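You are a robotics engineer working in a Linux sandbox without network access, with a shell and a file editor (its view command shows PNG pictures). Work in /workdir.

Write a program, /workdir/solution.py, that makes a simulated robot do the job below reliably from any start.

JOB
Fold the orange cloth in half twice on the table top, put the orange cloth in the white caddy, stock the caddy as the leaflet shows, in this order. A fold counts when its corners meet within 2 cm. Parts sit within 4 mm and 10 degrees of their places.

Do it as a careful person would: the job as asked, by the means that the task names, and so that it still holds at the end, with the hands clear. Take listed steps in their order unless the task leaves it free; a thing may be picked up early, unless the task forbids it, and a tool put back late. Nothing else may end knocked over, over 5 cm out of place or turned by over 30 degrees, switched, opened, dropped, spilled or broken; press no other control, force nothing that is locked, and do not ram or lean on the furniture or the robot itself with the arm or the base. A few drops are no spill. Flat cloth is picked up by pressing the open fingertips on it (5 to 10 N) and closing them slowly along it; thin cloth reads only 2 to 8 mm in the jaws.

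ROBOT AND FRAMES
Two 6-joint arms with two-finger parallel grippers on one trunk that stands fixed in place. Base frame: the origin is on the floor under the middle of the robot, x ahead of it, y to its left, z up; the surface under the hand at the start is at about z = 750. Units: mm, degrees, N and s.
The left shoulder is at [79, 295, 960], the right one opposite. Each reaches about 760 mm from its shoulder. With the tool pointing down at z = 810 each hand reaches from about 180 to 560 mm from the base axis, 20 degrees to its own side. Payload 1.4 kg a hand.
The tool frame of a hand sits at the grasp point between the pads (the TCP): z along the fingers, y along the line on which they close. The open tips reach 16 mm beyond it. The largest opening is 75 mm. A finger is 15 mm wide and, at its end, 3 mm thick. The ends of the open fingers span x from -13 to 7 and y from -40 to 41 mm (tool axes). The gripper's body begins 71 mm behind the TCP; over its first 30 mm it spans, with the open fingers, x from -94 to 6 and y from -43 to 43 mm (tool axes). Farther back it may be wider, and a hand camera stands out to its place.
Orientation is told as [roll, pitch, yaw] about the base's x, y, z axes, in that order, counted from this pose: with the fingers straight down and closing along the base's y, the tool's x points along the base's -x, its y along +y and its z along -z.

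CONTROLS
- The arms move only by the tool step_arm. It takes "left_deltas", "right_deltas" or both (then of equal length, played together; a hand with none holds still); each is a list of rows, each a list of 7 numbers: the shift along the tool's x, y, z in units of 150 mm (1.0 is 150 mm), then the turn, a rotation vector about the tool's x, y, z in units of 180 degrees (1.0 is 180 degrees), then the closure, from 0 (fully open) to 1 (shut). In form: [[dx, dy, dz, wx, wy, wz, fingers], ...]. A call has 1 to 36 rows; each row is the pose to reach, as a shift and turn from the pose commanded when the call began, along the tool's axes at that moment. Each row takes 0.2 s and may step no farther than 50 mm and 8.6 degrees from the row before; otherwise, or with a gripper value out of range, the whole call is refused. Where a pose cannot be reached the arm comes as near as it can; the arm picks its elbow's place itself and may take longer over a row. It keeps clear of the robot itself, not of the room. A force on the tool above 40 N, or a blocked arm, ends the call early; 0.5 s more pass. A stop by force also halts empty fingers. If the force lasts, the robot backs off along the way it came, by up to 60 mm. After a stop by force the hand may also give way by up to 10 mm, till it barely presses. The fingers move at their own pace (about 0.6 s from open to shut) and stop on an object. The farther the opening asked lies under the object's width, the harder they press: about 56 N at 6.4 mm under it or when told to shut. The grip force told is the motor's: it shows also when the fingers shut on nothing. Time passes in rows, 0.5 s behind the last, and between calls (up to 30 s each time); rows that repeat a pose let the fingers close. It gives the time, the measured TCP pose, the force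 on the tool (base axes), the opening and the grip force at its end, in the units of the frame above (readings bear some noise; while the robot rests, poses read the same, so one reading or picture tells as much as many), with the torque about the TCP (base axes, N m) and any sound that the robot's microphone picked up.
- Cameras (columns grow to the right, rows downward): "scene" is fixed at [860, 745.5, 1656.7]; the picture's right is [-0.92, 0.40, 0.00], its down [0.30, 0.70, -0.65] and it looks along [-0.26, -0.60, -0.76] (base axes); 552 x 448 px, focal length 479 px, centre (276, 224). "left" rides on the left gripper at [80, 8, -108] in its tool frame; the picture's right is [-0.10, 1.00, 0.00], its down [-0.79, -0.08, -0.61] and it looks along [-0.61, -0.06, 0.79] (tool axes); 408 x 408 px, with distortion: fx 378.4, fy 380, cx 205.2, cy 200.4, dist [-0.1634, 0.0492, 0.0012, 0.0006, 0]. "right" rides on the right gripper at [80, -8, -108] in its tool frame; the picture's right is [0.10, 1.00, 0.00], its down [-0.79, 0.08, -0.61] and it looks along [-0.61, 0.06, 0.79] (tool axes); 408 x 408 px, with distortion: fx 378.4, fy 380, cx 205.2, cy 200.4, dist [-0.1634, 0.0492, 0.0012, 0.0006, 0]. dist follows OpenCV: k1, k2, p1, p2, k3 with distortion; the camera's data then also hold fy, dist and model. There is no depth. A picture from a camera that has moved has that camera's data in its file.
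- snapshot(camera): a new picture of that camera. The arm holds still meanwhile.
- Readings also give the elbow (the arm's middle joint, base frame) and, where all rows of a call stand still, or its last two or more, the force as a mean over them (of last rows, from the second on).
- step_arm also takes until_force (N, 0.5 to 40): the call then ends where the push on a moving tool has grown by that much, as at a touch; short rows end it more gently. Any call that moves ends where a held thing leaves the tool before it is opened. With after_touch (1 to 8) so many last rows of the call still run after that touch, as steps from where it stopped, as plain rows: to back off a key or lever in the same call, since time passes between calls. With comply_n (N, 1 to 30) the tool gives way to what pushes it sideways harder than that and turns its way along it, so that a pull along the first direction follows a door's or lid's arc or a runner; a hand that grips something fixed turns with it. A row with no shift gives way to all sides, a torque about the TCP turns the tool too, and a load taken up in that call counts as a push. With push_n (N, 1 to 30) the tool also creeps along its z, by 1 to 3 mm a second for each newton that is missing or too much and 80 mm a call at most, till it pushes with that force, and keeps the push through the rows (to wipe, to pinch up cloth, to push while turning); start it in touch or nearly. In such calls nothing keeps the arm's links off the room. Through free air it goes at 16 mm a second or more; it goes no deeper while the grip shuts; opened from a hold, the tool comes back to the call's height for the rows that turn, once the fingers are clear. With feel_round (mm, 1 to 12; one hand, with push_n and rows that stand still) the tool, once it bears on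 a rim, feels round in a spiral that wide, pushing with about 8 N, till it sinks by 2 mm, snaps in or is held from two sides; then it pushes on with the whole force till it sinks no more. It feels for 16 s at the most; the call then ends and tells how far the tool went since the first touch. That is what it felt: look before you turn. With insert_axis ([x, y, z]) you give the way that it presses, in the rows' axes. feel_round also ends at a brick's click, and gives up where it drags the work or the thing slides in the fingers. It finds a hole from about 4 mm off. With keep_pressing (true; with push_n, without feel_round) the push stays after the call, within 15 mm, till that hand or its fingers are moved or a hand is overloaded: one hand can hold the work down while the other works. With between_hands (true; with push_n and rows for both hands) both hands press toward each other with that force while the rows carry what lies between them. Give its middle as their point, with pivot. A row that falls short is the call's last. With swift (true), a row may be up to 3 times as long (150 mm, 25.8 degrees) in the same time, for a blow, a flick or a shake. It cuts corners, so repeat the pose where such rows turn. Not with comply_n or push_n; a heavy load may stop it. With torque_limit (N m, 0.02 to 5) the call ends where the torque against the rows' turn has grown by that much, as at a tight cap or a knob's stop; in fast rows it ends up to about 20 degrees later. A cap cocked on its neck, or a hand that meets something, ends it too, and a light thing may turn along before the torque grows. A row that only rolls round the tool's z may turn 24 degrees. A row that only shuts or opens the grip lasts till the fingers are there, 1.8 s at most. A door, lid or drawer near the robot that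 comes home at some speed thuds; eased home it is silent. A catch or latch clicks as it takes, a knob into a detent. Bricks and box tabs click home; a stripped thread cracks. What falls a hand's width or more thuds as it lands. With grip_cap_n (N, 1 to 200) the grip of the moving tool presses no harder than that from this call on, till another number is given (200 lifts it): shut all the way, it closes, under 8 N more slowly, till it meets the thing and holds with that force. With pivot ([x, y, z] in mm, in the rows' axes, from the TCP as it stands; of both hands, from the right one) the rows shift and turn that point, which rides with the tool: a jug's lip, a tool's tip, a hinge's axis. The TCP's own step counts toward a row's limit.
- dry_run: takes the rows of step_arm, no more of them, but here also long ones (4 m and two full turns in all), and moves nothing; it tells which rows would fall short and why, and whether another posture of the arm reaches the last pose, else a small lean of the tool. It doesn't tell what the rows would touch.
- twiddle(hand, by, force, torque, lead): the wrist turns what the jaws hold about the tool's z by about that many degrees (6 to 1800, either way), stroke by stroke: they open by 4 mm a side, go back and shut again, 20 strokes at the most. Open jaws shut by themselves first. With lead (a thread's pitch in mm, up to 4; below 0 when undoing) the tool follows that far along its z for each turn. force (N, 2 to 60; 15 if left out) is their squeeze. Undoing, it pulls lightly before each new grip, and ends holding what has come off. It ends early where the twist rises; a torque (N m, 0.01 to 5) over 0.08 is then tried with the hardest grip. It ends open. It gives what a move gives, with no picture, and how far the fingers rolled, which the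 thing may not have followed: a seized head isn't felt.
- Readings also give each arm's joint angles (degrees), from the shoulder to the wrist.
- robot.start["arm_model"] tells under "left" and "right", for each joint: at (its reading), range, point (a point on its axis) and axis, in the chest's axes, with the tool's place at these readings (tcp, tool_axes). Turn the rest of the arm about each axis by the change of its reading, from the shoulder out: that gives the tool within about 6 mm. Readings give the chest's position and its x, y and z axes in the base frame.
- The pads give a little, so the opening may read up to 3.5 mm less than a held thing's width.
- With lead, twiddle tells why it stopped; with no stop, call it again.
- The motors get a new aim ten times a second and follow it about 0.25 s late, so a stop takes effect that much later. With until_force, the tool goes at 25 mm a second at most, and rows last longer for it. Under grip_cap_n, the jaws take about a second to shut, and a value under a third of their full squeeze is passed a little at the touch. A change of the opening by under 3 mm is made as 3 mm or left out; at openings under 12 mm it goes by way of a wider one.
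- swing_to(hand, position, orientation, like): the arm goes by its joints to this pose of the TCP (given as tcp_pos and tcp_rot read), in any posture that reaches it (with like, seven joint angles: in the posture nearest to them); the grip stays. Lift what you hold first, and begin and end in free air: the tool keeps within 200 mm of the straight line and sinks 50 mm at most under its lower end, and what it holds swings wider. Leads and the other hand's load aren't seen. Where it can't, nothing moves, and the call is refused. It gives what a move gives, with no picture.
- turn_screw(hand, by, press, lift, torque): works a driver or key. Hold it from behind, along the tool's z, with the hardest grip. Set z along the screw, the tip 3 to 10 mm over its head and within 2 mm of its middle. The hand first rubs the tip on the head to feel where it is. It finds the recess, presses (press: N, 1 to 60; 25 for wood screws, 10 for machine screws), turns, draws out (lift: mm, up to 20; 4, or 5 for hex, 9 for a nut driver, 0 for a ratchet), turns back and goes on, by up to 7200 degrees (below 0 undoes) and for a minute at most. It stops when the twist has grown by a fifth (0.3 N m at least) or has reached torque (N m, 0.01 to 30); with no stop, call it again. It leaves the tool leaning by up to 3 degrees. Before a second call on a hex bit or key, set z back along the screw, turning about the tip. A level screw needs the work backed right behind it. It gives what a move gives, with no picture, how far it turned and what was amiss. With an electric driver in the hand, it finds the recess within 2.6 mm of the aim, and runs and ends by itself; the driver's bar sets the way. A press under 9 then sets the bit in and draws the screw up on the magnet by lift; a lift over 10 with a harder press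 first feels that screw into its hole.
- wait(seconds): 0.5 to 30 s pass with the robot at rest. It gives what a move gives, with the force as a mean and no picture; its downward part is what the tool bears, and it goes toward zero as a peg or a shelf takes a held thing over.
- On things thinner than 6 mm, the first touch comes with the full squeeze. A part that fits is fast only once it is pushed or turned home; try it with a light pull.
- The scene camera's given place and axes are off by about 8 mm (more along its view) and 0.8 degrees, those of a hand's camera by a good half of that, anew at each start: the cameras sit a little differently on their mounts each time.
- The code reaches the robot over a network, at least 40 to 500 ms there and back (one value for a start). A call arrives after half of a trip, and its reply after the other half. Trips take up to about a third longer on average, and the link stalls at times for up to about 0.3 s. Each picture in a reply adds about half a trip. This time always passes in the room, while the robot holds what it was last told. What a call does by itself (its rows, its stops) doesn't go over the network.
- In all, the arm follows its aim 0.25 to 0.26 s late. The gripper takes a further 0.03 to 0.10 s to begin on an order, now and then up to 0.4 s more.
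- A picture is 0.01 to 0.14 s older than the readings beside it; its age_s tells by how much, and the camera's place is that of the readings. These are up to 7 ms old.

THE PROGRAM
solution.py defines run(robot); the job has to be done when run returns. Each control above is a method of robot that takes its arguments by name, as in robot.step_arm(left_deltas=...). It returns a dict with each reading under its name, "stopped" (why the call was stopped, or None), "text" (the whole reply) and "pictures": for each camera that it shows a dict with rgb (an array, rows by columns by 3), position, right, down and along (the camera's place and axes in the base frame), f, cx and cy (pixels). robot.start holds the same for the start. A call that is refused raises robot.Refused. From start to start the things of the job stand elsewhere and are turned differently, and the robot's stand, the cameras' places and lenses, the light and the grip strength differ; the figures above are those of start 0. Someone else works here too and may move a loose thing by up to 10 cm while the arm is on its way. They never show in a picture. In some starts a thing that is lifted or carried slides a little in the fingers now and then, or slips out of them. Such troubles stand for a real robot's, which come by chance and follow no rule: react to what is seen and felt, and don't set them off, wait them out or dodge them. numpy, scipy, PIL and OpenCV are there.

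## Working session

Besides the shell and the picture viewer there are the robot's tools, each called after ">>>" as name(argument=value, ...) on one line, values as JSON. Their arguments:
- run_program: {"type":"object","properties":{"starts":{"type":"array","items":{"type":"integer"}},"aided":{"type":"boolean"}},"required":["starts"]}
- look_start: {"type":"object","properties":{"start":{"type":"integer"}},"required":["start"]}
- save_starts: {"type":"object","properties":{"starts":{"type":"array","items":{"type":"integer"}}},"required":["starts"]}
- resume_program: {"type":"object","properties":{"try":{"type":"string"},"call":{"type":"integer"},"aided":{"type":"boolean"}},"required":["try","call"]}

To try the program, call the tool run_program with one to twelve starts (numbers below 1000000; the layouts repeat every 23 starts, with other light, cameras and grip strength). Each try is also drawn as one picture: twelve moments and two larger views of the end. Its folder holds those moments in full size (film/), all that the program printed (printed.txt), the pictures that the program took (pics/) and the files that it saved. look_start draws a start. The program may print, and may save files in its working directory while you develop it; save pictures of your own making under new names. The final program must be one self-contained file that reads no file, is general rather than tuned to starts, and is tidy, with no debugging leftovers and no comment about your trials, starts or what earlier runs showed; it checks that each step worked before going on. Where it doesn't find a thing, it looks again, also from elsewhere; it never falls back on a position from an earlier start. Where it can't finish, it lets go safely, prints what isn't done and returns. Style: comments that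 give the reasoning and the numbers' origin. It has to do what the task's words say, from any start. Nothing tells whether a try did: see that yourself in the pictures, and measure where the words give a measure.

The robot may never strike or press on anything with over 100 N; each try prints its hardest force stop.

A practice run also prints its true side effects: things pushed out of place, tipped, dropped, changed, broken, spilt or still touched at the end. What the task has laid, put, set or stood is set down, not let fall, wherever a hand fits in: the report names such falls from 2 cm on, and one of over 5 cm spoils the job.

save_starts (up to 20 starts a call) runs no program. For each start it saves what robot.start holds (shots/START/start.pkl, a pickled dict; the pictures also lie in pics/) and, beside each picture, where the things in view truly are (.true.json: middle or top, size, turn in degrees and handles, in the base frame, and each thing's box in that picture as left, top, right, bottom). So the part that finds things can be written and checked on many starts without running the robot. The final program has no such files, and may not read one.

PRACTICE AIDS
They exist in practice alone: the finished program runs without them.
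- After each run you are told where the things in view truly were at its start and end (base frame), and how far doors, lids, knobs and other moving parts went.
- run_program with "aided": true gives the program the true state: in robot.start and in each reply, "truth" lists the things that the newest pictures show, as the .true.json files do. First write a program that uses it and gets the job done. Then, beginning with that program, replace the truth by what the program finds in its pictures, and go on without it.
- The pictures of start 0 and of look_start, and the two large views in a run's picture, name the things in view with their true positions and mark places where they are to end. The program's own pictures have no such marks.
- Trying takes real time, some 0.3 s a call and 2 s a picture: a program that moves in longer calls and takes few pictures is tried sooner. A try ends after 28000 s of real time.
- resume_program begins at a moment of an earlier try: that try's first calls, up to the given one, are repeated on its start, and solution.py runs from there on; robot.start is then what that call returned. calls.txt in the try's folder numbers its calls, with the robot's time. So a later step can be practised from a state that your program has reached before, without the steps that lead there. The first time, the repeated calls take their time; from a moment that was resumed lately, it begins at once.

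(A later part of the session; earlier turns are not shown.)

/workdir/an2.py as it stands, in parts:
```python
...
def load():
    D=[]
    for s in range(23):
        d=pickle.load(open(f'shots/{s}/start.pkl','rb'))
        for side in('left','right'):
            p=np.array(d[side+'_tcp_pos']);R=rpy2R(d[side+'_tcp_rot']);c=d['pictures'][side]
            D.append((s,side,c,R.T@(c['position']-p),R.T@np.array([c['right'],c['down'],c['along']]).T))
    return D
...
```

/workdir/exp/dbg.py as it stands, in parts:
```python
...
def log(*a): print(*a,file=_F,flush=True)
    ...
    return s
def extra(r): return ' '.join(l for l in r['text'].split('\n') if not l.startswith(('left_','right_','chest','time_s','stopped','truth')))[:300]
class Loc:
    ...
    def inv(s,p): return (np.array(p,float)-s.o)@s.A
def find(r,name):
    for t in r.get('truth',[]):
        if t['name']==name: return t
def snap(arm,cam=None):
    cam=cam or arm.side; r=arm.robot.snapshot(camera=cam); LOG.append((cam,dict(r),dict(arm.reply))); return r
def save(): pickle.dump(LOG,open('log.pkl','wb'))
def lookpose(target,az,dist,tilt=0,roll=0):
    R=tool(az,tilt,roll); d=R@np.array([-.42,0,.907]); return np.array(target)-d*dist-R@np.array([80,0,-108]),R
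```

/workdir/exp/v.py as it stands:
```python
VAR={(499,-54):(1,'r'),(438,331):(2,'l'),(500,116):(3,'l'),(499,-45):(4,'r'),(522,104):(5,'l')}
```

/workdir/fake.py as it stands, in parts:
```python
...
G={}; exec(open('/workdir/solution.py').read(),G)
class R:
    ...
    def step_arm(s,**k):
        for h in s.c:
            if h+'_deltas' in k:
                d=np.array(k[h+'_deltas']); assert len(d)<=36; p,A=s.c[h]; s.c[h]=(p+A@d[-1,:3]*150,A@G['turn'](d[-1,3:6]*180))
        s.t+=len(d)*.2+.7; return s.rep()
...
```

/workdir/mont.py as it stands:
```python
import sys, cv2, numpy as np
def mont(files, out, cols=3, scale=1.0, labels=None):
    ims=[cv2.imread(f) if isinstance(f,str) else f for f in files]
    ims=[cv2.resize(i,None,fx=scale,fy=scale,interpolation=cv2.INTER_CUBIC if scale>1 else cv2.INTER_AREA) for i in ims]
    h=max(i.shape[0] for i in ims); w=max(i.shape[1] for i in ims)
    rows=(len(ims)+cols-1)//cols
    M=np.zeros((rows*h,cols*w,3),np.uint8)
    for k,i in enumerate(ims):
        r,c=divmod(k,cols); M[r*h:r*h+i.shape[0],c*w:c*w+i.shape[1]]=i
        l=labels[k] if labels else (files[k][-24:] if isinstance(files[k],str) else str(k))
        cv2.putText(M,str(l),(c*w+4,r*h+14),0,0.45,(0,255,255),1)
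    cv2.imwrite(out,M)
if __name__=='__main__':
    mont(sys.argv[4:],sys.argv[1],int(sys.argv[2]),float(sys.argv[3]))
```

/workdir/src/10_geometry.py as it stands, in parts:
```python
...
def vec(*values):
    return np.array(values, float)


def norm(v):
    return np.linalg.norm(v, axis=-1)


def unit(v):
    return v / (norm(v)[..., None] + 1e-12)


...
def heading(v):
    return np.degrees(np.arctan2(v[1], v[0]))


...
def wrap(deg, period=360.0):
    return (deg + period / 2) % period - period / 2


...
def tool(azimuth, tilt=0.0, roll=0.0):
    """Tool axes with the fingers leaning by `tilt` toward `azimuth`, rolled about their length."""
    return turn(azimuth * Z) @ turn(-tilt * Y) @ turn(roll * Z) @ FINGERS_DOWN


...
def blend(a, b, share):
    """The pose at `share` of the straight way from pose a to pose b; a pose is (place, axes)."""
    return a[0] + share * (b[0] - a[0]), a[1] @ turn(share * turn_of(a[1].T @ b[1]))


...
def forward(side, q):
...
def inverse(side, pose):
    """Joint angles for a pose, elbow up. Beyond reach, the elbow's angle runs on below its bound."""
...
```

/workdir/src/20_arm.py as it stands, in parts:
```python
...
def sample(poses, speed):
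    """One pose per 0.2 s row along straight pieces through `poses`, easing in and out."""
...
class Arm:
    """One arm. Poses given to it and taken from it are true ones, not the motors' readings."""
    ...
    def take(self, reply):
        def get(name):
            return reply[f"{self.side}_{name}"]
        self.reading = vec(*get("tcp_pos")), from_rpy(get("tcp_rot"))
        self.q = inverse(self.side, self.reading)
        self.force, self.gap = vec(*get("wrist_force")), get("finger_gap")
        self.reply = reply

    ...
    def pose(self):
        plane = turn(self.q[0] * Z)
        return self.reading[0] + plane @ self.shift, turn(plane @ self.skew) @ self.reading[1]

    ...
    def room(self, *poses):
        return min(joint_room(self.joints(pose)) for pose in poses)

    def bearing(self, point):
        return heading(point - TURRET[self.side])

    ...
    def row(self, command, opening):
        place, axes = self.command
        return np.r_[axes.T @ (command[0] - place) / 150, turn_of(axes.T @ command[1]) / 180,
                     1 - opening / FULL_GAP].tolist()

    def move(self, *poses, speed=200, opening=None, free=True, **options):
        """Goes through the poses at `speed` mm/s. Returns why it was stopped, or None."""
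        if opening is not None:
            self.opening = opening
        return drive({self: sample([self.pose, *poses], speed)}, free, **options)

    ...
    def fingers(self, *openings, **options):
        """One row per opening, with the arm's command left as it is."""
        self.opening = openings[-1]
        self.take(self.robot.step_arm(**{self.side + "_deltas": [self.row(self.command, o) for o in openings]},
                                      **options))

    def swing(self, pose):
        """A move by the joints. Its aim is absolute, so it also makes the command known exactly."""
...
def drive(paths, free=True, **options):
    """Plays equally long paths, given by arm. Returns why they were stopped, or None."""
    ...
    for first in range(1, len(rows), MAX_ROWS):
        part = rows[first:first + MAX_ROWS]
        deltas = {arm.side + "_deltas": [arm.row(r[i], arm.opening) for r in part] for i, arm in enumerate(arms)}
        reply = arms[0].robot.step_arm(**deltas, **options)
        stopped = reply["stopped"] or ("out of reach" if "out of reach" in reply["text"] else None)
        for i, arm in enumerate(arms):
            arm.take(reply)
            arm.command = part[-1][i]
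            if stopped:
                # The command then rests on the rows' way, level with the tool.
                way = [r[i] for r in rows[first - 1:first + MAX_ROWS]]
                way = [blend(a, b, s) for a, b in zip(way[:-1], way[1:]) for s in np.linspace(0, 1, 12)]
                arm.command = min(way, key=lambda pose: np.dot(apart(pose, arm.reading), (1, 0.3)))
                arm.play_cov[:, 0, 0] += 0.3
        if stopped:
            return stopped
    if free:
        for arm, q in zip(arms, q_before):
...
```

>>> run_program(starts=[3,21,2,19,12], aided=true)

```text
start 3: the program ran to its end; ended at 31 s after 25 calls; force stops 0; side effects: none; picture: runs/008_start3/film.png
truly, at the start (base frame, mm): orange cloth middle [499.0, -54.0, 754.0], its own corners [[489.0, 120.0, 754.0], [325.0, -67.0, 753.0], [520.0, -217.0, 753.0], [659.0, -52.0, 753.0]], 98% lying open; white caddy top [723.0, 139.0, 754.0], turned -135.0 degrees; sealed blue spray middle [354.0, -176.0, 814.0], turned -60.0 degrees; small refill bottle middle [260.0, -170.0, 800.0], turned -151.0 degrees; small water bottle middle [335.0, -119.0, 800.0], turned 18.0 degrees; orange funnel middle [386.0, -241.0, 787.0], turned -60.0 degrees; neck brush middle [329.0, -274.0, 812.0], turned -60.0 degrees; kit board middle [330.0, -199.0, 769.0], turned -150.0 degrees; wiping cloth middle [429.0, -414.0, 760.0], its own corners [[439.0, -360.0, 753.0], [548.0, -390.0, 753.0], [480.0, -458.0, 760.0], [297.0, -405.0, 767.0]], 65% lying open; sponge middle [580.0, -240.0, 766.0]; small funnel middle [665.0, -148.0, 784.0], turned -45.0 degrees; sprayer middle [740.0, -243.0, 806.0], turned -5.0 degrees
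truly, at the end (base frame, mm): orange cloth middle [456.0, -16.0, 760.0], its own corners [[502.0, 107.0, 754.0], [351.0, -88.0, 753.0], [413.0, -81.0, 764.0], [499.0, -38.0, 768.0]], 43% lying open; white caddy top [723.0, 139.0, 754.0], turned -135.0 degrees; sealed blue spray middle [354.0, -176.0, 814.0], turned -60.0 degrees; small refill bottle middle [260.0, -170.0, 800.0], turned -151.0 degrees; small water bottle middle [335.0, -119.0, 800.0], turned 18.0 degrees; orange funnel middle [386.0, -241.0, 787.0], turned -60.0 degrees; kit board middle [330.0, -199.0, 769.0], turned -150.0 degrees; sponge middle [580.0, -240.0, 766.0]; small funnel middle [665.0, -148.0, 784.0], turned -45.0 degrees; black spray button middle [740.0, -243.0, 863.0], slid to -0.0 (shut 0.0, open 6.0); wiping cloth middle [429.0, -414.0, 760.0], its own corners [[439.0, -360.0, 753.0], [548.0, -390.0, 753.0], [480.0, -458.0, 760.0], [297.0, -405.0, 767.0]], 65% lying open; sprayer middle [740.0, -243.0, 806.0], turned -5.0 degrees
truly, parts that move: black spray button slides from 0 (shut) to 6 (open) mm: -0 at the start, -0 to -0 on the way, -0 at the end; white spray button slides from 0 (shut) to 6 (open) mm: -0 at the start, -0 to -0 on the way, -0 at the end
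start [[179, -152, 754], [427, -136, 753], [395, 108, 753], [180, 90, 753]] 776.0 0.98
tilts -0.9396926207859084 -0.984807753012208
mid [[180, -134, 754], [423, -102, 753], [333, 25, 784], [277, 28, 753]] 848.0 0.56
down [[179, -134, 754], [424, -103, 753], [371, -66, 764], [284, -35, 769]] 785.0 0.42
done [[179, -134, 754], [424, -103, 753], [375, -64, 764], [284, -33, 768]] 785.0 0.43

start 21: the program ran to its end; ended at 44 s after 23 calls; force stops 0; side effects: none; picture: runs/008_start21/film.png
truly, at the start (base frame, mm): orange cloth middle [438.0, 331.0, 754.0], its own corners [[331.0, 468.0, 754.0], [302.0, 222.0, 753.0], [547.0, 208.0, 753.0], [569.0, 423.0, 753.0]], 98% lying open; table top top [750.0, 552.0, 750.0], turned 0.0 degrees; white caddy top [463.0, 610.0, 754.0], turned -90.0 degrees; sealed blue spray middle [409.0, 36.0, 814.0], turned -172.0 degrees; small refill bottle middle [349.0, -34.0, 768.0], turned -6.0 degrees; small water bottle middle [334.0, 119.0, 800.0], turned 136.0 degrees; orange funnel middle [409.0, 130.0, 787.0], turned -18.0 degrees; neck brush middle [480.0, 51.0, 812.0], turned -1.0 degrees; kit board middle [415.0, 90.0, 769.0], turned -91.0 degrees
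truly, at the end (base frame, mm): orange cloth middle [429.0, 251.0, 762.0], its own corners [[382.0, 316.0, 768.0], [309.0, 227.0, 753.0], [552.0, 210.0, 753.0], [423.0, 302.0, 764.0]], 37% lying open; table top top [750.0, 552.0, 750.0], turned 0.0 degrees; white caddy top [463.0, 610.0, 754.0], turned -90.0 degrees; sealed blue spray middle [409.0, 36.0, 814.0], turned -172.0 degrees; small refill bottle middle [349.0, -34.0, 768.0], turned -6.0 degrees; small water bottle middle [334.0, 119.0, 800.0], turned 136.0 degrees; orange funnel middle [409.0, 130.0, 787.0], turned -18.0 degrees; neck brush middle [480.0, 51.0, 812.0], turned -1.0 degrees; kit board middle [415.0, 90.0, 769.0], turned -91.0 degrees; small funnel middle [625.0, 365.0, 784.0], turned 0.0 degrees; sponge middle [630.0, 240.0, 766.0]; white caddy middle [491.0, 610.0, 768.0], turned -90.0 degrees; black spray button middle [745.0, 352.0, 863.0], slid to -0.0 (shut 0.0, open 6.0)
truly, parts that move: black spray button slides from 0 (shut) to 6 (open) mm: -0 at the start, -0 to -0 on the way, -0 at the end
start [[142, -132, 754], [388, -161, 753], [402, 84, 753], [187, 106, 753]] 776.0 0.98
tilts -1.0 -1.0
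mid [[226, -26, 755], [372, -162, 753], [402, 83, 753], [254, -30, 753]] 854.0 0.56
down [[290, -67, 764], [373, -161, 753], [403, 82, 753], [308, -45, 763]] 782.0 0.36
done [[294, -81, 768], [383, -154, 753], [400, 89, 753], [308, -40, 764]] 805.0 0.37

start 2: the program ran to its end; ended at 33 s after 23 calls; force stops 0; side effects: none; picture: runs/008_start2/film.png
truly, at the start (base frame, mm): orange cloth middle [500.0, 116.0, 754.0], its own corners [[505.0, 290.0, 754.0], [326.0, 118.0, 753.0], [507.0, -48.0, 753.0], [660.0, 104.0, 753.0]], 97% lying open; table top top [885.0, 36.0, 750.0], turned -45.0 degrees; white caddy top [723.0, 281.0, 754.0], turned -135.0 degrees; sealed blue spray middle [324.0, -83.0, 814.0], turned -50.0 degrees; small refill bottle middle [266.0, -46.0, 800.0], turned -121.0 degrees; small water bottle middle [306.0, -7.0, 800.0], turned -50.0 degrees; orange funnel middle [310.0, 51.0, 781.0], turned 35.0 degrees; neck brush middle [368.0, -138.0, 812.0], turned -50.0 degrees; kit board middle [354.0, -64.0, 769.0], turned -140.0 degrees; wiping cloth middle [429.0, -272.0, 760.0], its own corners [[439.0, -219.0, 753.0], [548.0, -249.0, 753.0], [480.0, -316.0, 760.0], [297.0, -264.0, 767.0]], 65% lying open; sponge middle [580.0, -99.0, 766.0]; label middle [635.0, -263.0, 751.0], turned -45.0 degrees; small funnel middle [665.0, -7.0, 784.0], turned -45.0 degrees; label middle [659.0, -239.0, 751.0], turned -45.0 degrees; bottle carton lid middle [569.0, -457.0, 878.0], turned to -0.0 degrees (shut 0.0, open 150.0); black spray button middle [740.0, -101.0, 863.0], slid to -0.0 (shut 0.0, open 6.0)
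truly, at the end (base frame, mm): orange cloth middle [570.0, 55.0, 761.0], its own corners [[579.0, 133.0, 764.0], [530.0, 89.0, 764.0], [498.0, -52.0, 753.0], [674.0, 112.0, 753.0]], 37% lying open; white caddy top [723.0, 281.0, 754.0], turned -135.0 degrees; sealed blue spray middle [324.0, -83.0, 814.0], turned -50.0 degrees; small refill bottle middle [266.0, -46.0, 800.0], turned -121.0 degrees; small water bottle middle [306.0, -7.0, 800.0], turned -50.0 degrees; orange funnel middle [310.0, 51.0, 781.0], turned 35.0 degrees; neck brush middle [368.0, -138.0, 812.0], turned -50.0 degrees; wiping cloth middle [429.0, -272.0, 760.0], its own corners [[439.0, -219.0, 753.0], [548.0, -249.0, 753.0], [480.0, -316.0, 760.0], [297.0, -264.0, 767.0]], 65% lying open; kit board middle [354.0, -64.0, 769.0], turned -140.0 degrees; bottle carton lid middle [569.0, -457.0, 878.0], turned to -0.0 degrees (shut 0.0, open 150.0); sponge middle [580.0, -99.0, 766.0]; small funnel middle [665.0, -7.0, 784.0], turned -45.0 degrees; bottle carton middle [576.0, -449.0, 814.0], turned -45.0 degrees; dust cap middle [740.0, -101.0, 862.0], turned -5.0 degrees; black spray button middle [740.0, -101.0, 863.0], slid to -0.0 (shut 0.0, open 6.0)
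truly, parts that move: bottle carton lid turns from 0 (shut) to 150 (open) degrees: -0 at the start, -0 to -0 on the way, -0 at the end; black spray button slides from 0 (shut) to 6 (open) mm: -0 at the start, -0 to -0 on the way, -0 at the end; white spray button slides from 0 (shut) to 6 (open) mm: -0 at the start, -0 to -0 on the way, -0 at the end
start [[148, -161, 754], [396, -165, 753], [385, 80, 753], [170, 81, 753]] 776.0 0.97
tilts -1.0 -0.8660254037844387
mid [[255, -64, 753], [273, -52, 753], [389, 72, 753], [161, 76, 753]] 862.0 0.52
down [[240, -9, 762], [272, -1, 764], [394, 76, 753], [154, 83, 753]] 785.0 0.36
done [[206, 3, 764], [272, -1, 764], [395, 76, 753], [154, 85, 753]] 799.0 0.37

start 19: the program ran to its end; ended at 51 s after 45 calls; force stops 0; side effects: none; picture: runs/008_start19/film.png
truly, at the start (base frame, mm): orange cloth middle [499.0, -45.0, 754.0], its own corners [[507.0, 129.0, 754.0], [324.0, -39.0, 753.0], [502.0, -210.0, 753.0], [658.0, -61.0, 753.0]], 98% lying open; table top top [885.0, -105.0, 750.0], turned -45.0 degrees; white caddy top [723.0, 139.0, 754.0], turned -135.0 degrees; sealed blue spray middle [342.0, -245.0, 814.0], turned 96.0 degrees; small refill bottle middle [280.0, -201.0, 800.0], turned -169.0 degrees; small water bottle middle [304.0, -123.0, 800.0], turned 76.0 degrees; orange funnel middle [376.0, -161.0, 787.0], turned -3.0 degrees; neck brush middle [375.0, -286.0, 812.0], turned -42.0 degrees; kit board middle [353.0, -214.0, 769.0], turned -132.0 degrees; wiping cloth middle [429.0, -414.0, 760.0], its own corners [[439.0, -360.0, 753.0], [548.0, -390.0, 753.0], [480.0, -458.0, 760.0], [297.0, -405.0, 767.0]], 65% lying open; sponge middle [580.0, -240.0, 766.0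]; small funnel middle [665.0, -148.0, 784.0], turned -45.0 degrees; black spray button middle [740.0, -243.0, 863.0], slid to -0.0 (shut 0.0, open 6.0); label middle [635.0, -404.0, 751.0], turned -45.0 degrees; sprayer middle [740.0, -243.0, 806.0], turned -5.0 degrees; label middle [659.0, -380.0, 751.0], turned -45.0 degrees
truly, at the end (base frame, mm): orange cloth middle [509.0, -46.0, 753.0], its own corners [[517.0, 127.0, 754.0], [336.0, -39.0, 753.0], [502.0, -217.0, 753.0], [681.0, -52.0, 753.0]], 100% lying open; table top top [885.0, -105.0, 750.0], turned -45.0 degrees; white caddy top [723.0, 139.0, 754.0], turned -135.0 degrees; sealed blue spray middle [342.0, -245.0, 814.0], turned 96.0 degrees; small refill bottle middle [280.0, -201.0, 800.0], turned -169.0 degrees; small water bottle middle [304.0, -123.0, 800.0], turned 76.0 degrees; orange funnel middle [376.0, -161.0, 787.0], turned -3.0 degrees; neck brush middle [375.0, -286.0, 812.0], turned -42.0 degrees; kit board middle [353.0, -214.0, 769.0], turned -132.0 degrees; sponge middle [580.0, -240.0, 766.0]; small funnel middle [665.0, -148.0, 784.0], turned -45.0 degrees; black spray button middle [740.0, -243.0, 863.0], slid to -0.0 (shut 0.0, open 6.0); wiping cloth middle [429.0, -414.0, 760.0], its own corners [[439.0, -360.0, 753.0], [548.0, -390.0, 753.0], [480.0, -458.0, 760.0], [297.0, -405.0, 767.0]], 65% lying open; sprayer middle [740.0, -243.0, 806.0], turned -5.0 degrees; spray bottle middle [740.0, -243.0, 798.0], turned -5.0 degrees
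truly, parts that move: black spray button slides from 0 (shut) to 6 (open) mm: -0 at the start, -0 to -0 on the way, -0 at the end; bottle carton lid turns from 0 (shut) to 150 (open) degrees: -0 at the start, -0 to -0 on the way, -0 at the end; white spray button slides from 0 (shut) to 6 (open) mm: -0 at the start, -0 to -0 on the way, -0 at the end
start [[160, -146, 754], [408, -156, 753], [403, 91, 753], [187, 95, 753]] 776.0 0.98
tilts -1.0 -0.8191520442889918
mid [[168, -148, 754], [408, -158, 753], [414, 78, 753], [187, 95, 753]] 768.0 0.98
down [[159, -146, 755], [404, -163, 753], [414, 78, 753], [187, 95, 753]] 768.0 1.0
done [[159, -142, 754], [402, -164, 753], [414, 78, 753], [187, 95, 753]] 768.0 0.99
again [[159, -142, 754], [402, -164, 753], [414, 78, 753], [187, 95, 753]] 768.0 0.99
tilts -1.0 -0.766044443118978
mid [[160, -143, 754], [406, -157, 753], [419, 86, 753], [187, 95, 753]] 767.0 1.0
down [[160, -146, 754], [405, -152, 753], [409, 93, 753], [165, 96, 753]] 757.0 1.0
done [[154, -137, 754], [400, -148, 753], [408, 95, 753], [165, 105, 753]] 757.0 1.0

start 12: the program ran to its end; ended at 33 s after 25 calls; force stops 0; side effects: none; picture: runs/008_start12/film.png
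truly, at the start (base frame, mm): orange cloth middle [522.0, 104.0, 754.0], its own corners [[524.0, 278.0, 754.0], [348.0, 103.0, 753.0], [532.0, -60.0, 753.0], [682.0, 94.0, 753.0]], 96% lying open; white caddy top [723.0, 281.0, 754.0], turned -135.0 degrees; sealed blue spray middle [443.0, -92.0, 814.0], turned -132.0 degrees; small refill bottle middle [256.0, -65.0, 800.0], turned -27.0 degrees; small water bottle middle [372.0, -32.0, 800.0], turned -82.0 degrees; orange funnel middle [305.0, 60.0, 781.0], turned -44.0 degrees; neck brush middle [350.0, -137.0, 812.0], turned -45.0 degrees; kit board middle [331.0, -65.0, 769.0], turned -135.0 degrees; wiping cloth middle [429.0, -272.0, 760.0], its own corners [[439.0, -219.0, 753.0], [548.0, -249.0, 753.0], [480.0, -316.0, 760.0], [297.0, -264.0, 767.0]], 65% lying open; sponge middle [580.0, -99.0, 766.0]; small funnel middle [665.0, -7.0, 784.0], turned -45.0 degrees; label middle [635.0, -263.0, 751.0], turned -45.0 degrees; label middle [659.0, -239.0, 751.0], turned -45.0 degrees; black spray button middle [740.0, -101.0, 863.0], slid to -0.0 (shut 0.0, open 6.0); sprayer middle [740.0, -101.0, 806.0], turned -5.0 degrees; bottle carton lid middle [569.0, -457.0, 878.0], turned to -0.0 degrees (shut 0.0, open 150.0)
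truly, at the end (base frame, mm): orange cloth middle [575.0, 152.0, 761.0], its own corners [[494.0, 259.0, 754.0], [558.0, 136.0, 765.0], [595.0, 94.0, 765.0], [678.0, 96.0, 753.0]], 40% lying open; white caddy top [723.0, 281.0, 754.0], turned -135.0 degrees; sealed blue spray middle [443.0, -92.0, 814.0], turned -132.0 degrees; small refill bottle middle [256.0, -65.0, 800.0], turned -27.0 degrees; small water bottle middle [372.0, -32.0, 800.0], turned -82.0 degrees; orange funnel middle [305.0, 60.0, 781.0], turned -44.0 degrees; neck brush middle [350.0, -137.0, 812.0], turned -45.0 degrees; wiping cloth middle [429.0, -272.0, 760.0], its own corners [[439.0, -219.0, 753.0], [548.0, -249.0, 753.0], [480.0, -316.0, 760.0], [297.0, -264.0, 767.0]], 65% lying open; bottle carton lid middle [569.0, -457.0, 878.0], turned to -0.0 degrees (shut 0.0, open 150.0); kit board middle [331.0, -65.0, 769.0], turned -135.0 degrees; bottle carton middle [576.0, -449.0, 814.0], turned -45.0 degrees; small funnel middle [665.0, -7.0, 784.0], turned -45.0 degrees; sponge middle [580.0, -99.0, 766.0]; dust cap middle [740.0, -101.0, 862.0], turned -5.0 degrees; black spray button middle [740.0, -101.0, 863.0], slid to -0.0 (shut 0.0, open 6.0)
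truly, parts that move: black spray button slides from 0 (shut) to 6 (open) mm: -0 at the start, -0 to -0 on the way, -0 at the end; bottle carton lid turns from 0 (shut) to 150 (open) degrees: -0 at the start, -0 to -0 on the way, -0 at the end
start [[143, -139, 754], [391, -139, 753], [376, 106, 753], [161, 103, 753]] 776.0 0.96
tilts -0.984807753012208 -0.8660254037844387
mid [[177, -146, 754], [288, -6, 784], [325, 5, 827], [163, 99, 753]] 881.0 0.55
down [[177, -146, 754], [219, -14, 766], [223, 41, 765], [163, 99, 753]] 812.0 0.37
done [[177, -146, 754], [219, -14, 765], [223, 42, 765], [163, 99, 753]] 797.0 0.4
```

```bash
cd /workdir && cat runs/008_start19/log.txt | cut -c1-190 | head -32; ls runs/008_start19/pics | grep png | tr '\n' ' '; python3 - <<'EOF'
import pickle
from mont import *
ims=[];lb=[]
for s,idx in((19,(0,1,2,3,4)),(2,(1,2,3,4,6))):
    L=[l for l in pickle.load(open(f'runs/008_start{s}/log.pkl','rb')) if l[0]!='scene']
    for i in idx: ims.append(L[i][1]['pictures'][L[i][0]]['rgb'][:330,:,::-1]); lb.append(f'{s}:{i}')
mont(ims,'tmp/a.png',5,.9,lb)
EOF
```

```text
start [[160.0, -146.0, 754.0], [408.0, -156.0, 753.0], [403.0, 91.0, 753.0], [187.0, 95.0, 753.0]] 776.0 0.98
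go r [405.5 -97.  996.2] e [ 3.2 -0.4 -5.6] [0.4 0.3 2.2] F [-2.4 -1.9 -1.8] gap 75.0 t 5.6  right joints allow a turn about the tool's z of: [120.0, -120.0]
go r [347.2 -42.2 866. ] e [-1.6 -0.5 -1.8] [-0.2  0.8  1. ] F [ 0.7 -0.7  0.6] gap 30.1 t 7.4  right joints allow a turn about the tool's z of: [120.0, -120.0]
go r [347.2 -42.2 791. ] e [-1.  -0.4  1.9] [0.1 0.1 0.4] F [ 0.4 -0.1  1.7] gap 30.1 t 8.8  right joints allow a turn about the tool's z of: [120.0, -120.0]
go r [347.2 -42.2 791. ] e [6.1 5.8 3. ] [ 1.  -1.1 -0.1] F [-1.5 -1.6 -0.2] gap 30.1 t 9.8  right joints allow a turn about the tool's z of: [120.0, -120.0]
go r [347.2 -42.2 791. ] e [-4.4 -4.3 -0.5] [-0.9  1.  -0. ] F [-0.2 -0.6  0.8] gap 30.1 t 10.8  right joints allow a turn about the tool's z of: [120.0, -120.0]
go r [347.2 -42.2 748. ] e [-3.3 -1.3 20.7] [-0.7  0.6  0.4] F [-0.8 -2.  11.4] gap 30.1 t 13.1  right joints allow a turn about the tool's z of: [120.0, -120.0]
press [-0.6 -1.4 10.6] [343.9 -43.5 752.7]
shut 4.0 [-1.8 -1.9 14.2] [344.  -42.5 752.5]
go r [424.1  28.5 861. ] e [-61.7 -58.6 -42.2] [-9.7 10.7 -0.4] F [-0.8  0.1 -1.8] gap 0.0 t 21.8 stopped in row 5 (right hand): the held thing left the tool; the commanded pose is now the m
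mid [[168.0, -148.0, 754.0], [408.0, -158.0, 753.0], [414.0, 78.0, 753.0], [187.0, 95.0, 753.0]] 768.0 0.98
go r [501.3  99.4 771.1] e [-3.4  7.9  6.7] [ 0.2 -0.3  1. ] F [ 0.1 -0.3  1.2] gap 0.0 t 24.9  right joints allow a turn about the tool's z of: [120.0, -120.0]
gap 0.0
down [[159.0, -146.0, 755.0], [404.0, -163.0, 753.0], [414.0, 78.0, 753.0], [187.0, 95.0, 753.0]] 768.0 1.0
go r [499.2 109.7 868.3] e [ -3.7   4.7 -14.1] [-0.7  0.3  1. ] F [ 0.3  0.1 -0.7] gap 30.0 t 28.4  right joints allow a turn about the tool's z of: [120.0, -120.0]
done [[159.0, -142.0, 754.0], [402.0, -164.0, 753.0], [414.0, 78.0, 753.0], [187.0, 95.0, 753.0]] 768.0 0.99
go r [405.5 -97.  996.2] e [ 2.4  4.1 -9.4] [-0.4  0.2  0.8] F [-0.6  0.2 -2. ] gap 75.0 t 30.8  right joints allow a turn about the tool's z of: [120.0, -120.0]
again [[159.0, -142.0, 754.0], [402.0, -164.0, 753.0], [414.0, 78.0, 753.0], [187.0, 95.0, 753.0]] 768.0 0.99
go r [ 483.9 -185.6  866. ] e [ 2.6 -1.   5.1] [-0.2 -0.4 -0.5] F [-3.3 -1.  -0.7] gap 30.1 t 32.7  right joints allow a turn about the tool's z of: [150.0, -90.0]
go r [ 483.9 -185.6  791. ] e [4.6 2.6 8.2] [ 0.2 -1.   0.7] F [0.3 0.3 0.9] gap 30.1 t 34.1  right joints allow a turn about the tool's z of: [150.0, -90.0]
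go r [ 483.9 -185.6  791. ] e [ 0.7 -0.6  0.3] [-0.  -0.3 -0. ] F [ 0.2 -0.2  1.8] gap 30.1 t 35.1  right joints allow a turn about the tool's z of: [140.0, -90.0]
go r [ 483.9 -185.6  748. ] e [ 0.1  0.3 19.6] [-0.1 -0.1 -0.1] F [-0.4 -0.9 10.4] gap 30.1 t 37.3  right joints allow a turn about the tool's z of: [150.0, -90.0]
press [-0.6 -0.7  8.6] [ 484.  -185.3  751.6]
shut 0.0 [-2.3 -0.5 11.7] [ 484.3 -185.3  751.5]
go r [ 555.3 -125.4  852.1] e [-53.  -35.9 -21.4] [-9.6 11.   0.5] F [-0.9 -1.2 -1.4] gap 0.0 t 41.6 stopped in row 5 (right hand): the held thing left the tool; the commanded pose is now th
mid [[160.0, -143.0, 754.0], [406.0, -157.0, 753.0], [419.0, 86.0, 753.0], [187.0, 95.0, 753.0]] 767.0 1.0
go r [627.2 -64.8 770.3] e [3.8 9.  3.8] [ 0.4 -0.7  1.3] F [-0.3 -0.6  2.8] gap 0.0 t 44.6  right joints allow a turn about the tool's z of: [140.0, -100.0]
gap 0.0
down [[160.0, -146.0, 754.0], [405.0, -152.0, 753.0], [409.0, 93.0, 753.0], [165.0, 96.0, 753.0]] 757.0 1.0
go r [631.5 -50.8 865. ] e [ -0.9   6.1 -11.6] [-0.5  0.9  0.9] F [-1.7 -1.1 -1. ] gap 30.0 t 48.0  right joints allow a turn about the tool's z of: [130.0, -100.0]
done [[154.0, -137.0, 754.0], [400.0, -148.0, 753.0], [408.0, 95.0, 753.0], [165.0, 105.0, 753.0]] 757.0 1.0
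go r [405.5 -97.  996.2] e [-2.3  3.4 -2.5] [-0.   0.   0.8] F [ 2.   1.3 -0.1] gap 75.0 t 50.7  right joints allow a turn about the tool's z of: [120.0, -120.0]
000_left.png 000_right.png 000_scene.png 003_scene.png 005_right.png 011_right.png 013_right.png 016_right.png 018_right.png 019_scene.png 021_right.png 022_scene.png 025_scene.png 027_right.png 028_scene.png 032_right.png 035_right.png 037_right.png 039_right.png 040_scene.png 042_right.png 043_scene.png 046_scene.png 048_right.png 
```

View /workdir/tmp/a.png

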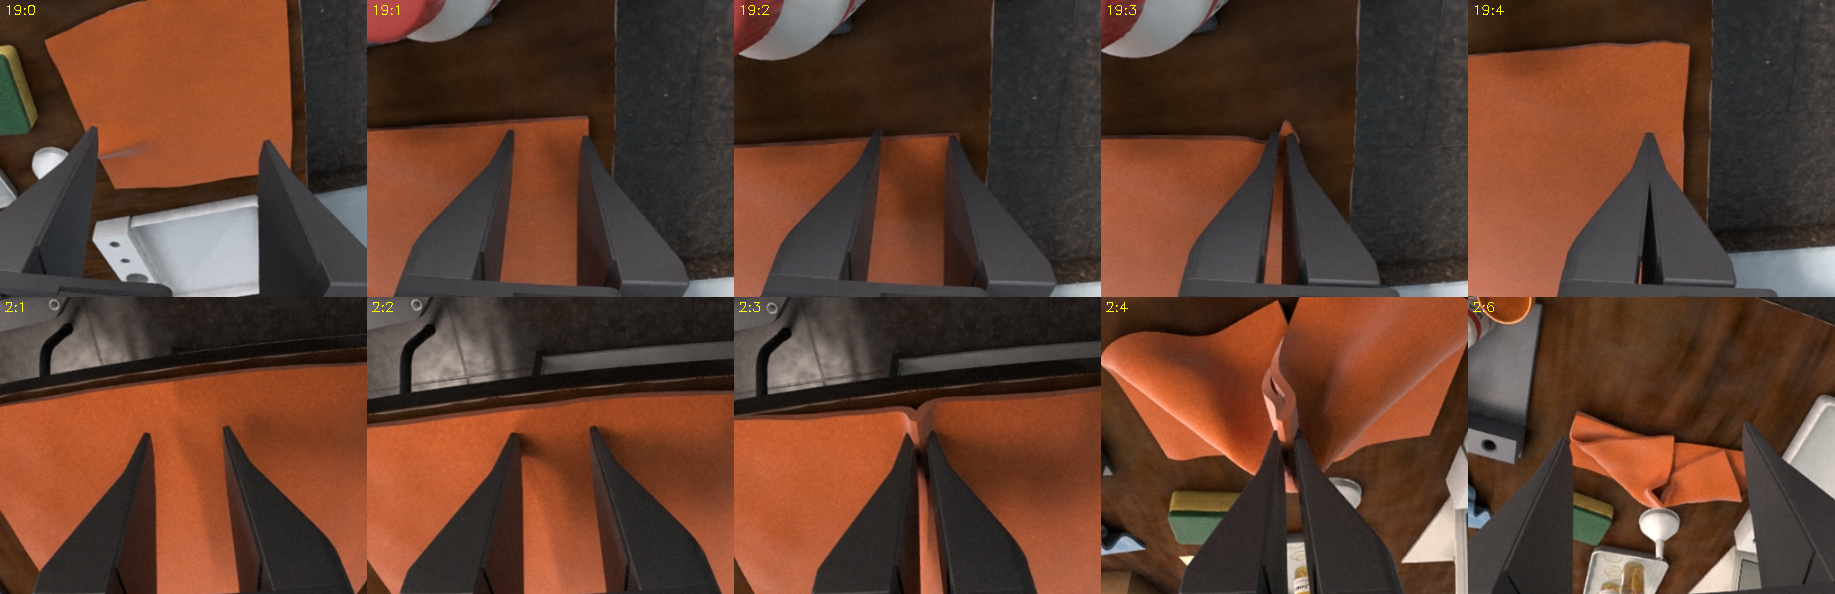

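```bash
cd /workdir && for s in 2 3 12 21; do grep -h "^go\|^press\|^shut\|^gap" runs/008_start$s/log.txt | sed 's/ *[a-z]* joints allow.*//' | cut -c1-330; echo; done; grep -h stopped runs/008_start19/log.txt | head -1 | cut -c90-
```

```text
go l [400.2 146.  996.2] e [-0.6  2.6 -4.8] [-0.   0.7 -0.7] F [-2.4  1.7 -1.4] gap 75.0 t 5.9
go l [425.9 193.1 866. ] e [-2.9  0.9 -2.1] [-0.1  0.6 -1.8] F [-0.4 -0.3  1.3] gap 30.3 t 8.2
go l [425.9 193.1 791. ] e [1.7 0.1 0.6] [-0.2  0.4 -0.9] F [ 1.6 -0.6  1.2] gap 30.3 t 9.7
go l [425.9 193.1 748. ] e [-0.4 -2.  19.7] [-0.3  0.   0. ] F [-0.6 -0.9 11. ] gap 30.2 t 12.3
press [-2.2 -0.3  9.8] [425.5 191.1 751.7]
shut 5.3 [-1.   0.4 14.8] [428.8 193.6 751.8]
go l [498.4 117.2 861.1] e [ 2.7 -3.9  4.2] [-0.6 -1.1 -0. ] F [-2.1  2.2 -1.4] gap 5.3 t 22.4
go l [571.1  41.  771.9] e [ 2.5 -4.1 12.2] [-0.8 -1.1 -0.1] F [-0.5  1.2  4. ] gap 5.2 t 25.3
gap 5.2
go l [577.5  34.5 872.8] e [ 3.5 -4.1  7.5] [-0.8 -1.3 -0.4] F [-4.2  0.9 -0.2] gap 30.2 t 29.7
go l [400.2 146.  996.2] e [-2.6 -1.5 -2.4] [-0.   1.2 -0.1] F [ 2.6 -2.   1.5] gap 75.0 t 32.3

go r [405.5 -97.  996.2] e [-0.  -1.6 -5.2] [0.1 0.6 2.1] F [-2.9 -1.9 -1.9] gap 75.0 t 5.8
go r [ 570.9 -125.4  865. ] e [4.  1.4 1.8] [-0.4 -0.9 -0.4] F [-3.3 -1.  -0.6] gap 40.0 t 8.1
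go r [ 570.9 -125.4  790. ] e [-2.4 -1.3  0.1] [0.  0.2 0.8] F [0.5 0.7 0.5] gap 40.0 t 9.7
go r [ 570.9 -125.4  790. ] e [-3.6 -0.  -3.1] [-0.2  0.7  0.5] F [-4.4 -1.9  0.9] gap 40.0 t 10.8
go r [ 570.9 -125.4  790. ] e [ 1.  -0.6 -0.6] [ 0.  -0.   0.1] F [-2.2 -1.   0.1] gap 40.0 t 11.8
go r [ 570.9 -125.4  747. ] e [ 4.9  2.7 21.3] [ 0.4 -1.1 -0.2] F [-0.5 -0.7  8.1] gap 40.0 t 14.1
press [1.7 0.3 8. ] [ 579.4 -118.6  753.3]
shut 3.8 [-1.4 -0.3  6.7] [ 584.8 -116.2  753.4]
go r [491.8 -53.8 859.1] e [-2.6 -1.7 -6.4] [-0.4  1.2  0.4] F [ 3.9  1.3 -0.6] gap 3.8 t 21.6
go r [412.7  17.8 773.8] e [1.5 1.8 5.7] [ 0.4 -0.3  0.2] F [-0.2 -0.3  2.6] gap 3.8 t 24.3
gap 3.8
go r [413.6  20.4 865.2] e [-3.3 -3.8 -9.5] [-1.1  1.3 -0. ] F [ 0.3 -0.6 -1.4] gap 29.8 t 28.0
go r [405.5 -97.  996.2] e [-2.3 -0.9 -4.9] [-0.2  0.7  0.1] F [ 0.3  0.2 -0.1] gap 74.6 t 30.3

go l [400.2 146.  996.2] e [ 1.8 -1.3 -4.4] [-0.5  0.2 -1. ] F [-2.1  1.1 -1.7] gap 75.0 t 6.1
go l [448.7  34.  865.8] e [ 1.9 -0.1  1.1] [-0.3 -0.4 -2. ] F [-1.8  1.8 -0.4] gap 40.0 t 8.7
go l [448.7  34.  790.8] e [-2.7  1.1 -0.8] [ 0.2  0.5 -1.2] F [-0.2 -0.3  0.2] gap 40.0 t 10.3
go l [448.7  34.  790.8] e [ 2.7 -2.3  0. ] [-0.5 -0.4 -0.1] F [-3.2  1.3  0. ] gap 40.0 t 11.6
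go l [448.7  34.  790.8] e [-1.8  0.1 -2.2] [0.  0.4 0. ] F [ 1.8 -0.3 -0.3] gap 40.0 t 12.8
go l [448.7  34.  747.8] e [-1.2 -0.6 21.8] [-0.1  0.2  0. ] F [-1.7  0.6  9.7] gap 40.0 t 15.4
press [-3.5  0.9 10. ] [449.5  31.4 753.8]
shut 23.2 [-0.3 -0.2  5. ] [452.5  31.3 755.9]
go l [519.4 109.4 855.8] e [ 2.2 -1.  27.1] [-0.1 -0.1 -0.1] F [ 0.3 -0.4 -1.2] gap 5.0 t 21.7
go l [590.3 184.6 771.9] e [ 3.8 -3.2 35.5] [-0.4 -1.1 -0.1] F [-0.4  1.2  1.2] gap 5.0 t 25.1
gap 5.0
go l [595.  181.2 896.8] e [ 2.7 -1.8 37.4] [-0.8 -1.6  0.2] F [-4.9  1.  -0.6] gap 30.2 t 29.7
go l [400.2 146.  996.2] e [ 8.5 -0.7 24.1] [-1.8 -1.6 -1.1] F [ 3.1 -1.6  1.6] gap 75.0 t 32.4 out of reach left hand out of reach, approached as far as the arm can: row 8 (row 8: joint 4 at its end (1 is at the shoulder); short by 10.0 mm and 2.0 degrees)

go l [323.4 317.7 996.2] e [1.8 2.1 0.8] [ 0.1 -0.4 -0.9] F [-2.5 -0.3 -1. ] gap 75.1 t 4.9
go l [448.8 435.6 866. ] e [0.3 1.5 3.4] [ 0.1 -0.5 -0.4] F [-2.5  0.  -0.7] gap 30.3 t 9.5
go l [448.8 435.6 791. ] e [-0.5 -0.2  0.6] [ 0.   0.1 -0.2] F [0.4 0.9 0.4] gap 30.3 t 11.1
go l [448.8 435.6 748. ] e [-1.1  0.  19.6] [1.3 0.4 0.1] F [-3.3 -1.6 12.9] gap 30.3 t 14.1
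press [-3.7 -2.5 12.5] [447.7 435.6 751.6]
shut 6.3 [-2.3 -1.7 13.9] [452.5 438.6 751.6]
go l [437.2 330.2 859. ] e [-0.6 -1.8  0.1] [-0.4 -0.1 -0.7] F [ 1.6  0.  -0.8] gap 3.3 t 25.1
go l [425.7 224.9 774. ] e [-0.3  2.3  6.5] [ 0.8 -0.2 -0.3] F [-0.3 -0.1  4.2] gap 3.3 t 28.7
gap 3.3
go l [423.5 228.5 871.6] e [-0.9  0.5  0.4] [ 0.1 -0.  -0. ] F [ 0.7 -0.3 -1.2] gap 30.3 t 38.5
go l [323.4 317.7 996.2] e [-2.1  0.2  1.1] [ 0.1 -0.1 -0.3] F [ 0.1 -0.3 -1.6] gap 75.1 t 43.6

0 t 21.8 stopped in row 5 (right hand): the held thing left the tool; the commanded pose is now the measured one right joints allow a turn about the tool's z of: [120.0, -120.0]
```

```bash
cd /workdir && python3 - <<'EOF'
import pickle
L=pickle.load(open('runs/008_start12/log.pkl','rb'))
for l in L:
    if l[2].get('stopped'): print(l[2]['stopped']); break
EOF
sed -i "s/'stopped','truth')))/'stopped','truth','left joints','right joints')))/" exp/dbg.py
cat > exp/e5.py <<'EOF'
def ident(a):
    q0=inverse(a.side,a.command); out=[]
    for d in [3,2,1.5,1,.5,0,-.5,-1,-1.5,-2,-2.5,-3,-2.5,-2,-1.5,-1,-.5,0,.5,1,3,3,0,0,2,4,1,-4,0]:
        c=forward(a.side,q0+d*vec(.5,1,-1,1,1,1)); m=blend(a.command,c,.5)
        a.take(a.robot.step_arm(**{a.side+'_deltas':[a.row(m,75),a.row(c,75)]})); a.command=c
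        out.append(np.r_[d,(a.q-q0)*vec(2,1,-1,1,1,1)])
    np.savetxt('ident_%s.txt'%a.side,out,fmt='%6.2f')
def run(robot):
    A={s:Arm(robot,s) for s in('left','right')}; W=Loc(robot); L,Rt=A['left'],A['right']
    c=find(robot.start,'orange cloth'); key=tuple(int(x) for x in c['centre'][:2]); v1,v2,second,idt=VAR[key]
    def corners(r):
        c=find(r,'orange cloth')
        return W.inv(c['own_corners']) if c else None
    C0=corners(robot.start); s=C0-C0.mean(0)
    idx=[int(np.argmax(s[:,0]*a+s[:,1]*b)) for a,b in((-1,-1),(1,-1),(1,1),(-1,1))]  # NL NR FR FL
    def state(tag):
        r=snap(L,'scene'); C=corners(r); c=find(r,'orange cloth'); C=C[idx]
        t=(tag,C.round().astype(int).tolist(),c['top_z'],c['lies_open'],[round(norm(C[i]-C[j])) for i,j in((0,3),(1,2),(0,1),(2,3))]); log(*t)
        if tag[0]=='F': print(*t)
        return C
    for s,a in A.items(): a.swing((vec(300,400 if s=='left' else -400,1000),tool(0)))
    if idt: ident(L); ident(Rt)
    def axes(a,pts,cd):
        az=a.bearing(pts[0]); best=None
        for dc in np.arange(-90,91,7.5):
            for tilt in np.arange(0,46,5.):
                for sg in(1,-1):
                    R=tool(cd+dc-90+(180 if sg<0 else 0),tilt)
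                    cost=abs(dc)+tilt*.7+abs(wrap(heading(-R[:,0])-az))*.05
                    if (best is None or cost<best[0]) and a.room(*[(p-R[:,2]*16,R) for p in pts])>3: best=(cost,R,dc,tilt)
        log('axes',a.side,best[2:]); return best[1]
    def tipat(p,R): return (p-R@vec(2,0,16),R)
    def both(P,speed,free=False):
        S={a:sample([a.pose,*p],speed) for a,p in P.items()}; n=max(map(len,S.values()))
        S={a:[s[min(int(round(k*(len(s)-1)/(n-1))),len(s)-1)] for k in range(n)] for a,s in S.items()}
        return drive(S,free)
    def pinch(a,p,R,gap,deep=16):
        a.move(tipat(p+[0,0,130],R),opening=gap); a.move(tipat(p+[0,0,25],R),speed=120)
        f0=a.force
        a.move(tipat(p+[0,0,-deep],R),speed=40,free=False); log('press',a.force-f0,W.inv(a.pose[0]+R@vec(2,0,16))-W.inv(p))
        snap(a)
        a.fingers(*np.arange(gap-4,10,-4.),0,0); log('shut',a.gap,a.force,W.inv(a.pose[0]+R@vec(2,0,16))-W.inv(p),a.reply['stopped'])
        snap(a)
    def view(a):
        tg=W(285,-30,750); p=lookpose(tg,a.bearing(tg),400,10); a.move(p,opening=75); snap(a)
    def park(a): a.move((vec(300,400 if a.side=='left' else -400,1000),tool(0)))
    def hanglay(G,d,half,back,drag):
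        # G: arm -> (point, axes); d: way in which the crease is laid; the free ends touch down `back` behind the pinch
        def go(prof,speed):
            n=len(prof); P={a:[tipat(p+d*s+Z*z,R) for s,z in prof] for a,(p,R) in G.items()}
            first=sample([tuple(G[list(G)[0]][i] for i in (0,1)),tipat(*G[list(G)[0]])],100)
            return both(P,speed)
        go([(0,40),(-back*.5,half*.7),(-back,half+15)],100); state('hang'); [snap(a) for a in G]
        go([(-back+20,half-12),(-back+half*.55,half*.55),(-back+half,18),(-back+half+drag,12)],80); state('laid'); [snap(a) for a in G]
        for a,(p,R) in G.items(): a.fingers(25,25)
        both({a:[(a.pose[0]+[0,0,80],a.pose[1])] for a in G},100)
    try:
        C=state('start'); NL,NR,FR,FL=[W(*c[:2],750) for c in C]
        ml,mr=(NL+FL)/2,(NR+FR)/2; ex=unit(mr-ml); ey=np.cross(Z,ex)
        pl,pr=ml+ex*24,mr-ex*24; G={}
        for a,p in((L,pl),(Rt,pr)):
            cd={'P':heading(ey),'Q':heading(ex),'N':a.bearing(p)+90}[v1]
            G[a]=(p,axes(a,[p,p+ey*25+Z*140,p-ey*125+Z*10],cd))
        for a,(p,R) in G.items(): pinch(a,p,R,32)
        hanglay(G,-ey,125,25,12); C=state('F1')
        a=A[second]; park(L if a is Rt else Rt); view(a)
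        NL,NR,FR,FL=[W(*c[:2],750) for c in C]; l,r=(NL+FL)/2,(NR+FR)/2; ex=unit(r-l); ey=np.cross(Z,ex)
        p=(l+r)/2-ey*58
        cd={'P':heading(ex),'Q':heading(ey)}[v2[0]]
        R=axes(a,[p,p-ex*25+Z*140,p+ex*115+Z*10],cd); pinch(a,p,R,v2[1],18)
        hanglay({a:(p,R)},ex,125-v2[1]/2+12,25,12); C=state('F2'); view(a)
    finally: save()
EOF
echo "VAR={(499,-54):('Q',('P',40),'left',0),(438,331):('P',('P',60),'left',1),(500,116):('N',('P',40),'left',0),(498,-82):('P',('Q',60),'right',0),(502,29):('Q',('P',70),'left',0)}" > exp/v.py
cat src/10_geometry.py src/20_arm.py exp/dbg.py exp/v.py exp/e5.py > solution.py; for s in 3 21 2 17 1; do python3 fake.py $s 2>&1 | tail -1|cut -c1-200; grep axes tmp/fk/log.txt | tr '\n' ' '; done
```

```text
stopped in row 4 (left hand): the held thing left the tool; the commanded pose is now the measured one
time 58.00000000000001
axes left (np.float64(0.0), np.float64(35.0)) axes right (np.float64(0.0), np.float64(0.0)) axes left (np.float64(0.0), np.float64(15.0)) TypeError: 'NoneType' object is not subscriptable
axes left (np.float64(0.0), np.float64(0.0)) time 59.2
axes left (np.float64(0.0), np.float64(20.0)) axes right (np.float64(0.0), np.float64(15.0)) axes left (np.float64(0.0), np.float64(0.0)) time 65.4
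axes left (np.float64(0.0), np.float64(30.0)) axes right (np.float64(0.0), np.float64(0.0)) axes right (np.float64(0.0), np.float64(0.0)) time 59.800000000000004
axes left (np.float64(0.0), np.float64(30.0)) axes right (np.float64(0.0), np.float64(0.0)) axes left (np.float64(0.0), np.float64(5.0)) 
```

```bash
cd /workdir && python3 - <<'EOF'
s=open('src/20_arm.py').read()
s=s.replace('''        self.take(self.robot.step_arm(**{self.side + "_deltas": [self.row(self.command, o) for o in openings]},
                                      **options))
''','''        reply = self.robot.step_arm(**{self.side + "_deltas": [self.row(self.command, o) for o in openings]},
                                    **options)
        self.take(reply)
        if reply["stopped"]:
            self.command = self.reading
        return reply["stopped"]
''')
s=s.replace('''            if stopped:
                # The command''','''            if stopped and "measured one" in stopped:
                arm.command = arm.reading
            elif stopped:
                # The command''')
open('src/20_arm.py','w').write(s)
EOF
echo "VAR={(499,-54):('Q',('P',40),'left',0),(517,28):('P',('P',60),'left',1),(500,116):('N',('P',40),'left',0),(498,-82):('P',('Q',60),'right',0),(502,29):('Q',('P',70),'left',0)}" > exp/v.py
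cat src/10_geometry.py src/20_arm.py exp/dbg.py exp/v.py exp/e5.py > solution.py; for s in 9; do python3 fake.py $s 2>&1 | tail -1|cut -c1-200; grep axes tmp/fk/log.txt | tr '\n' ' '; done
```

```text
time 124.39999999999998
axes left (np.float64(-15.0), np.float64(45.0)) axes right (np.float64(0.0), np.float64(10.0)) axes left (np.float64(0.0), np.float64(10.0)) 
```

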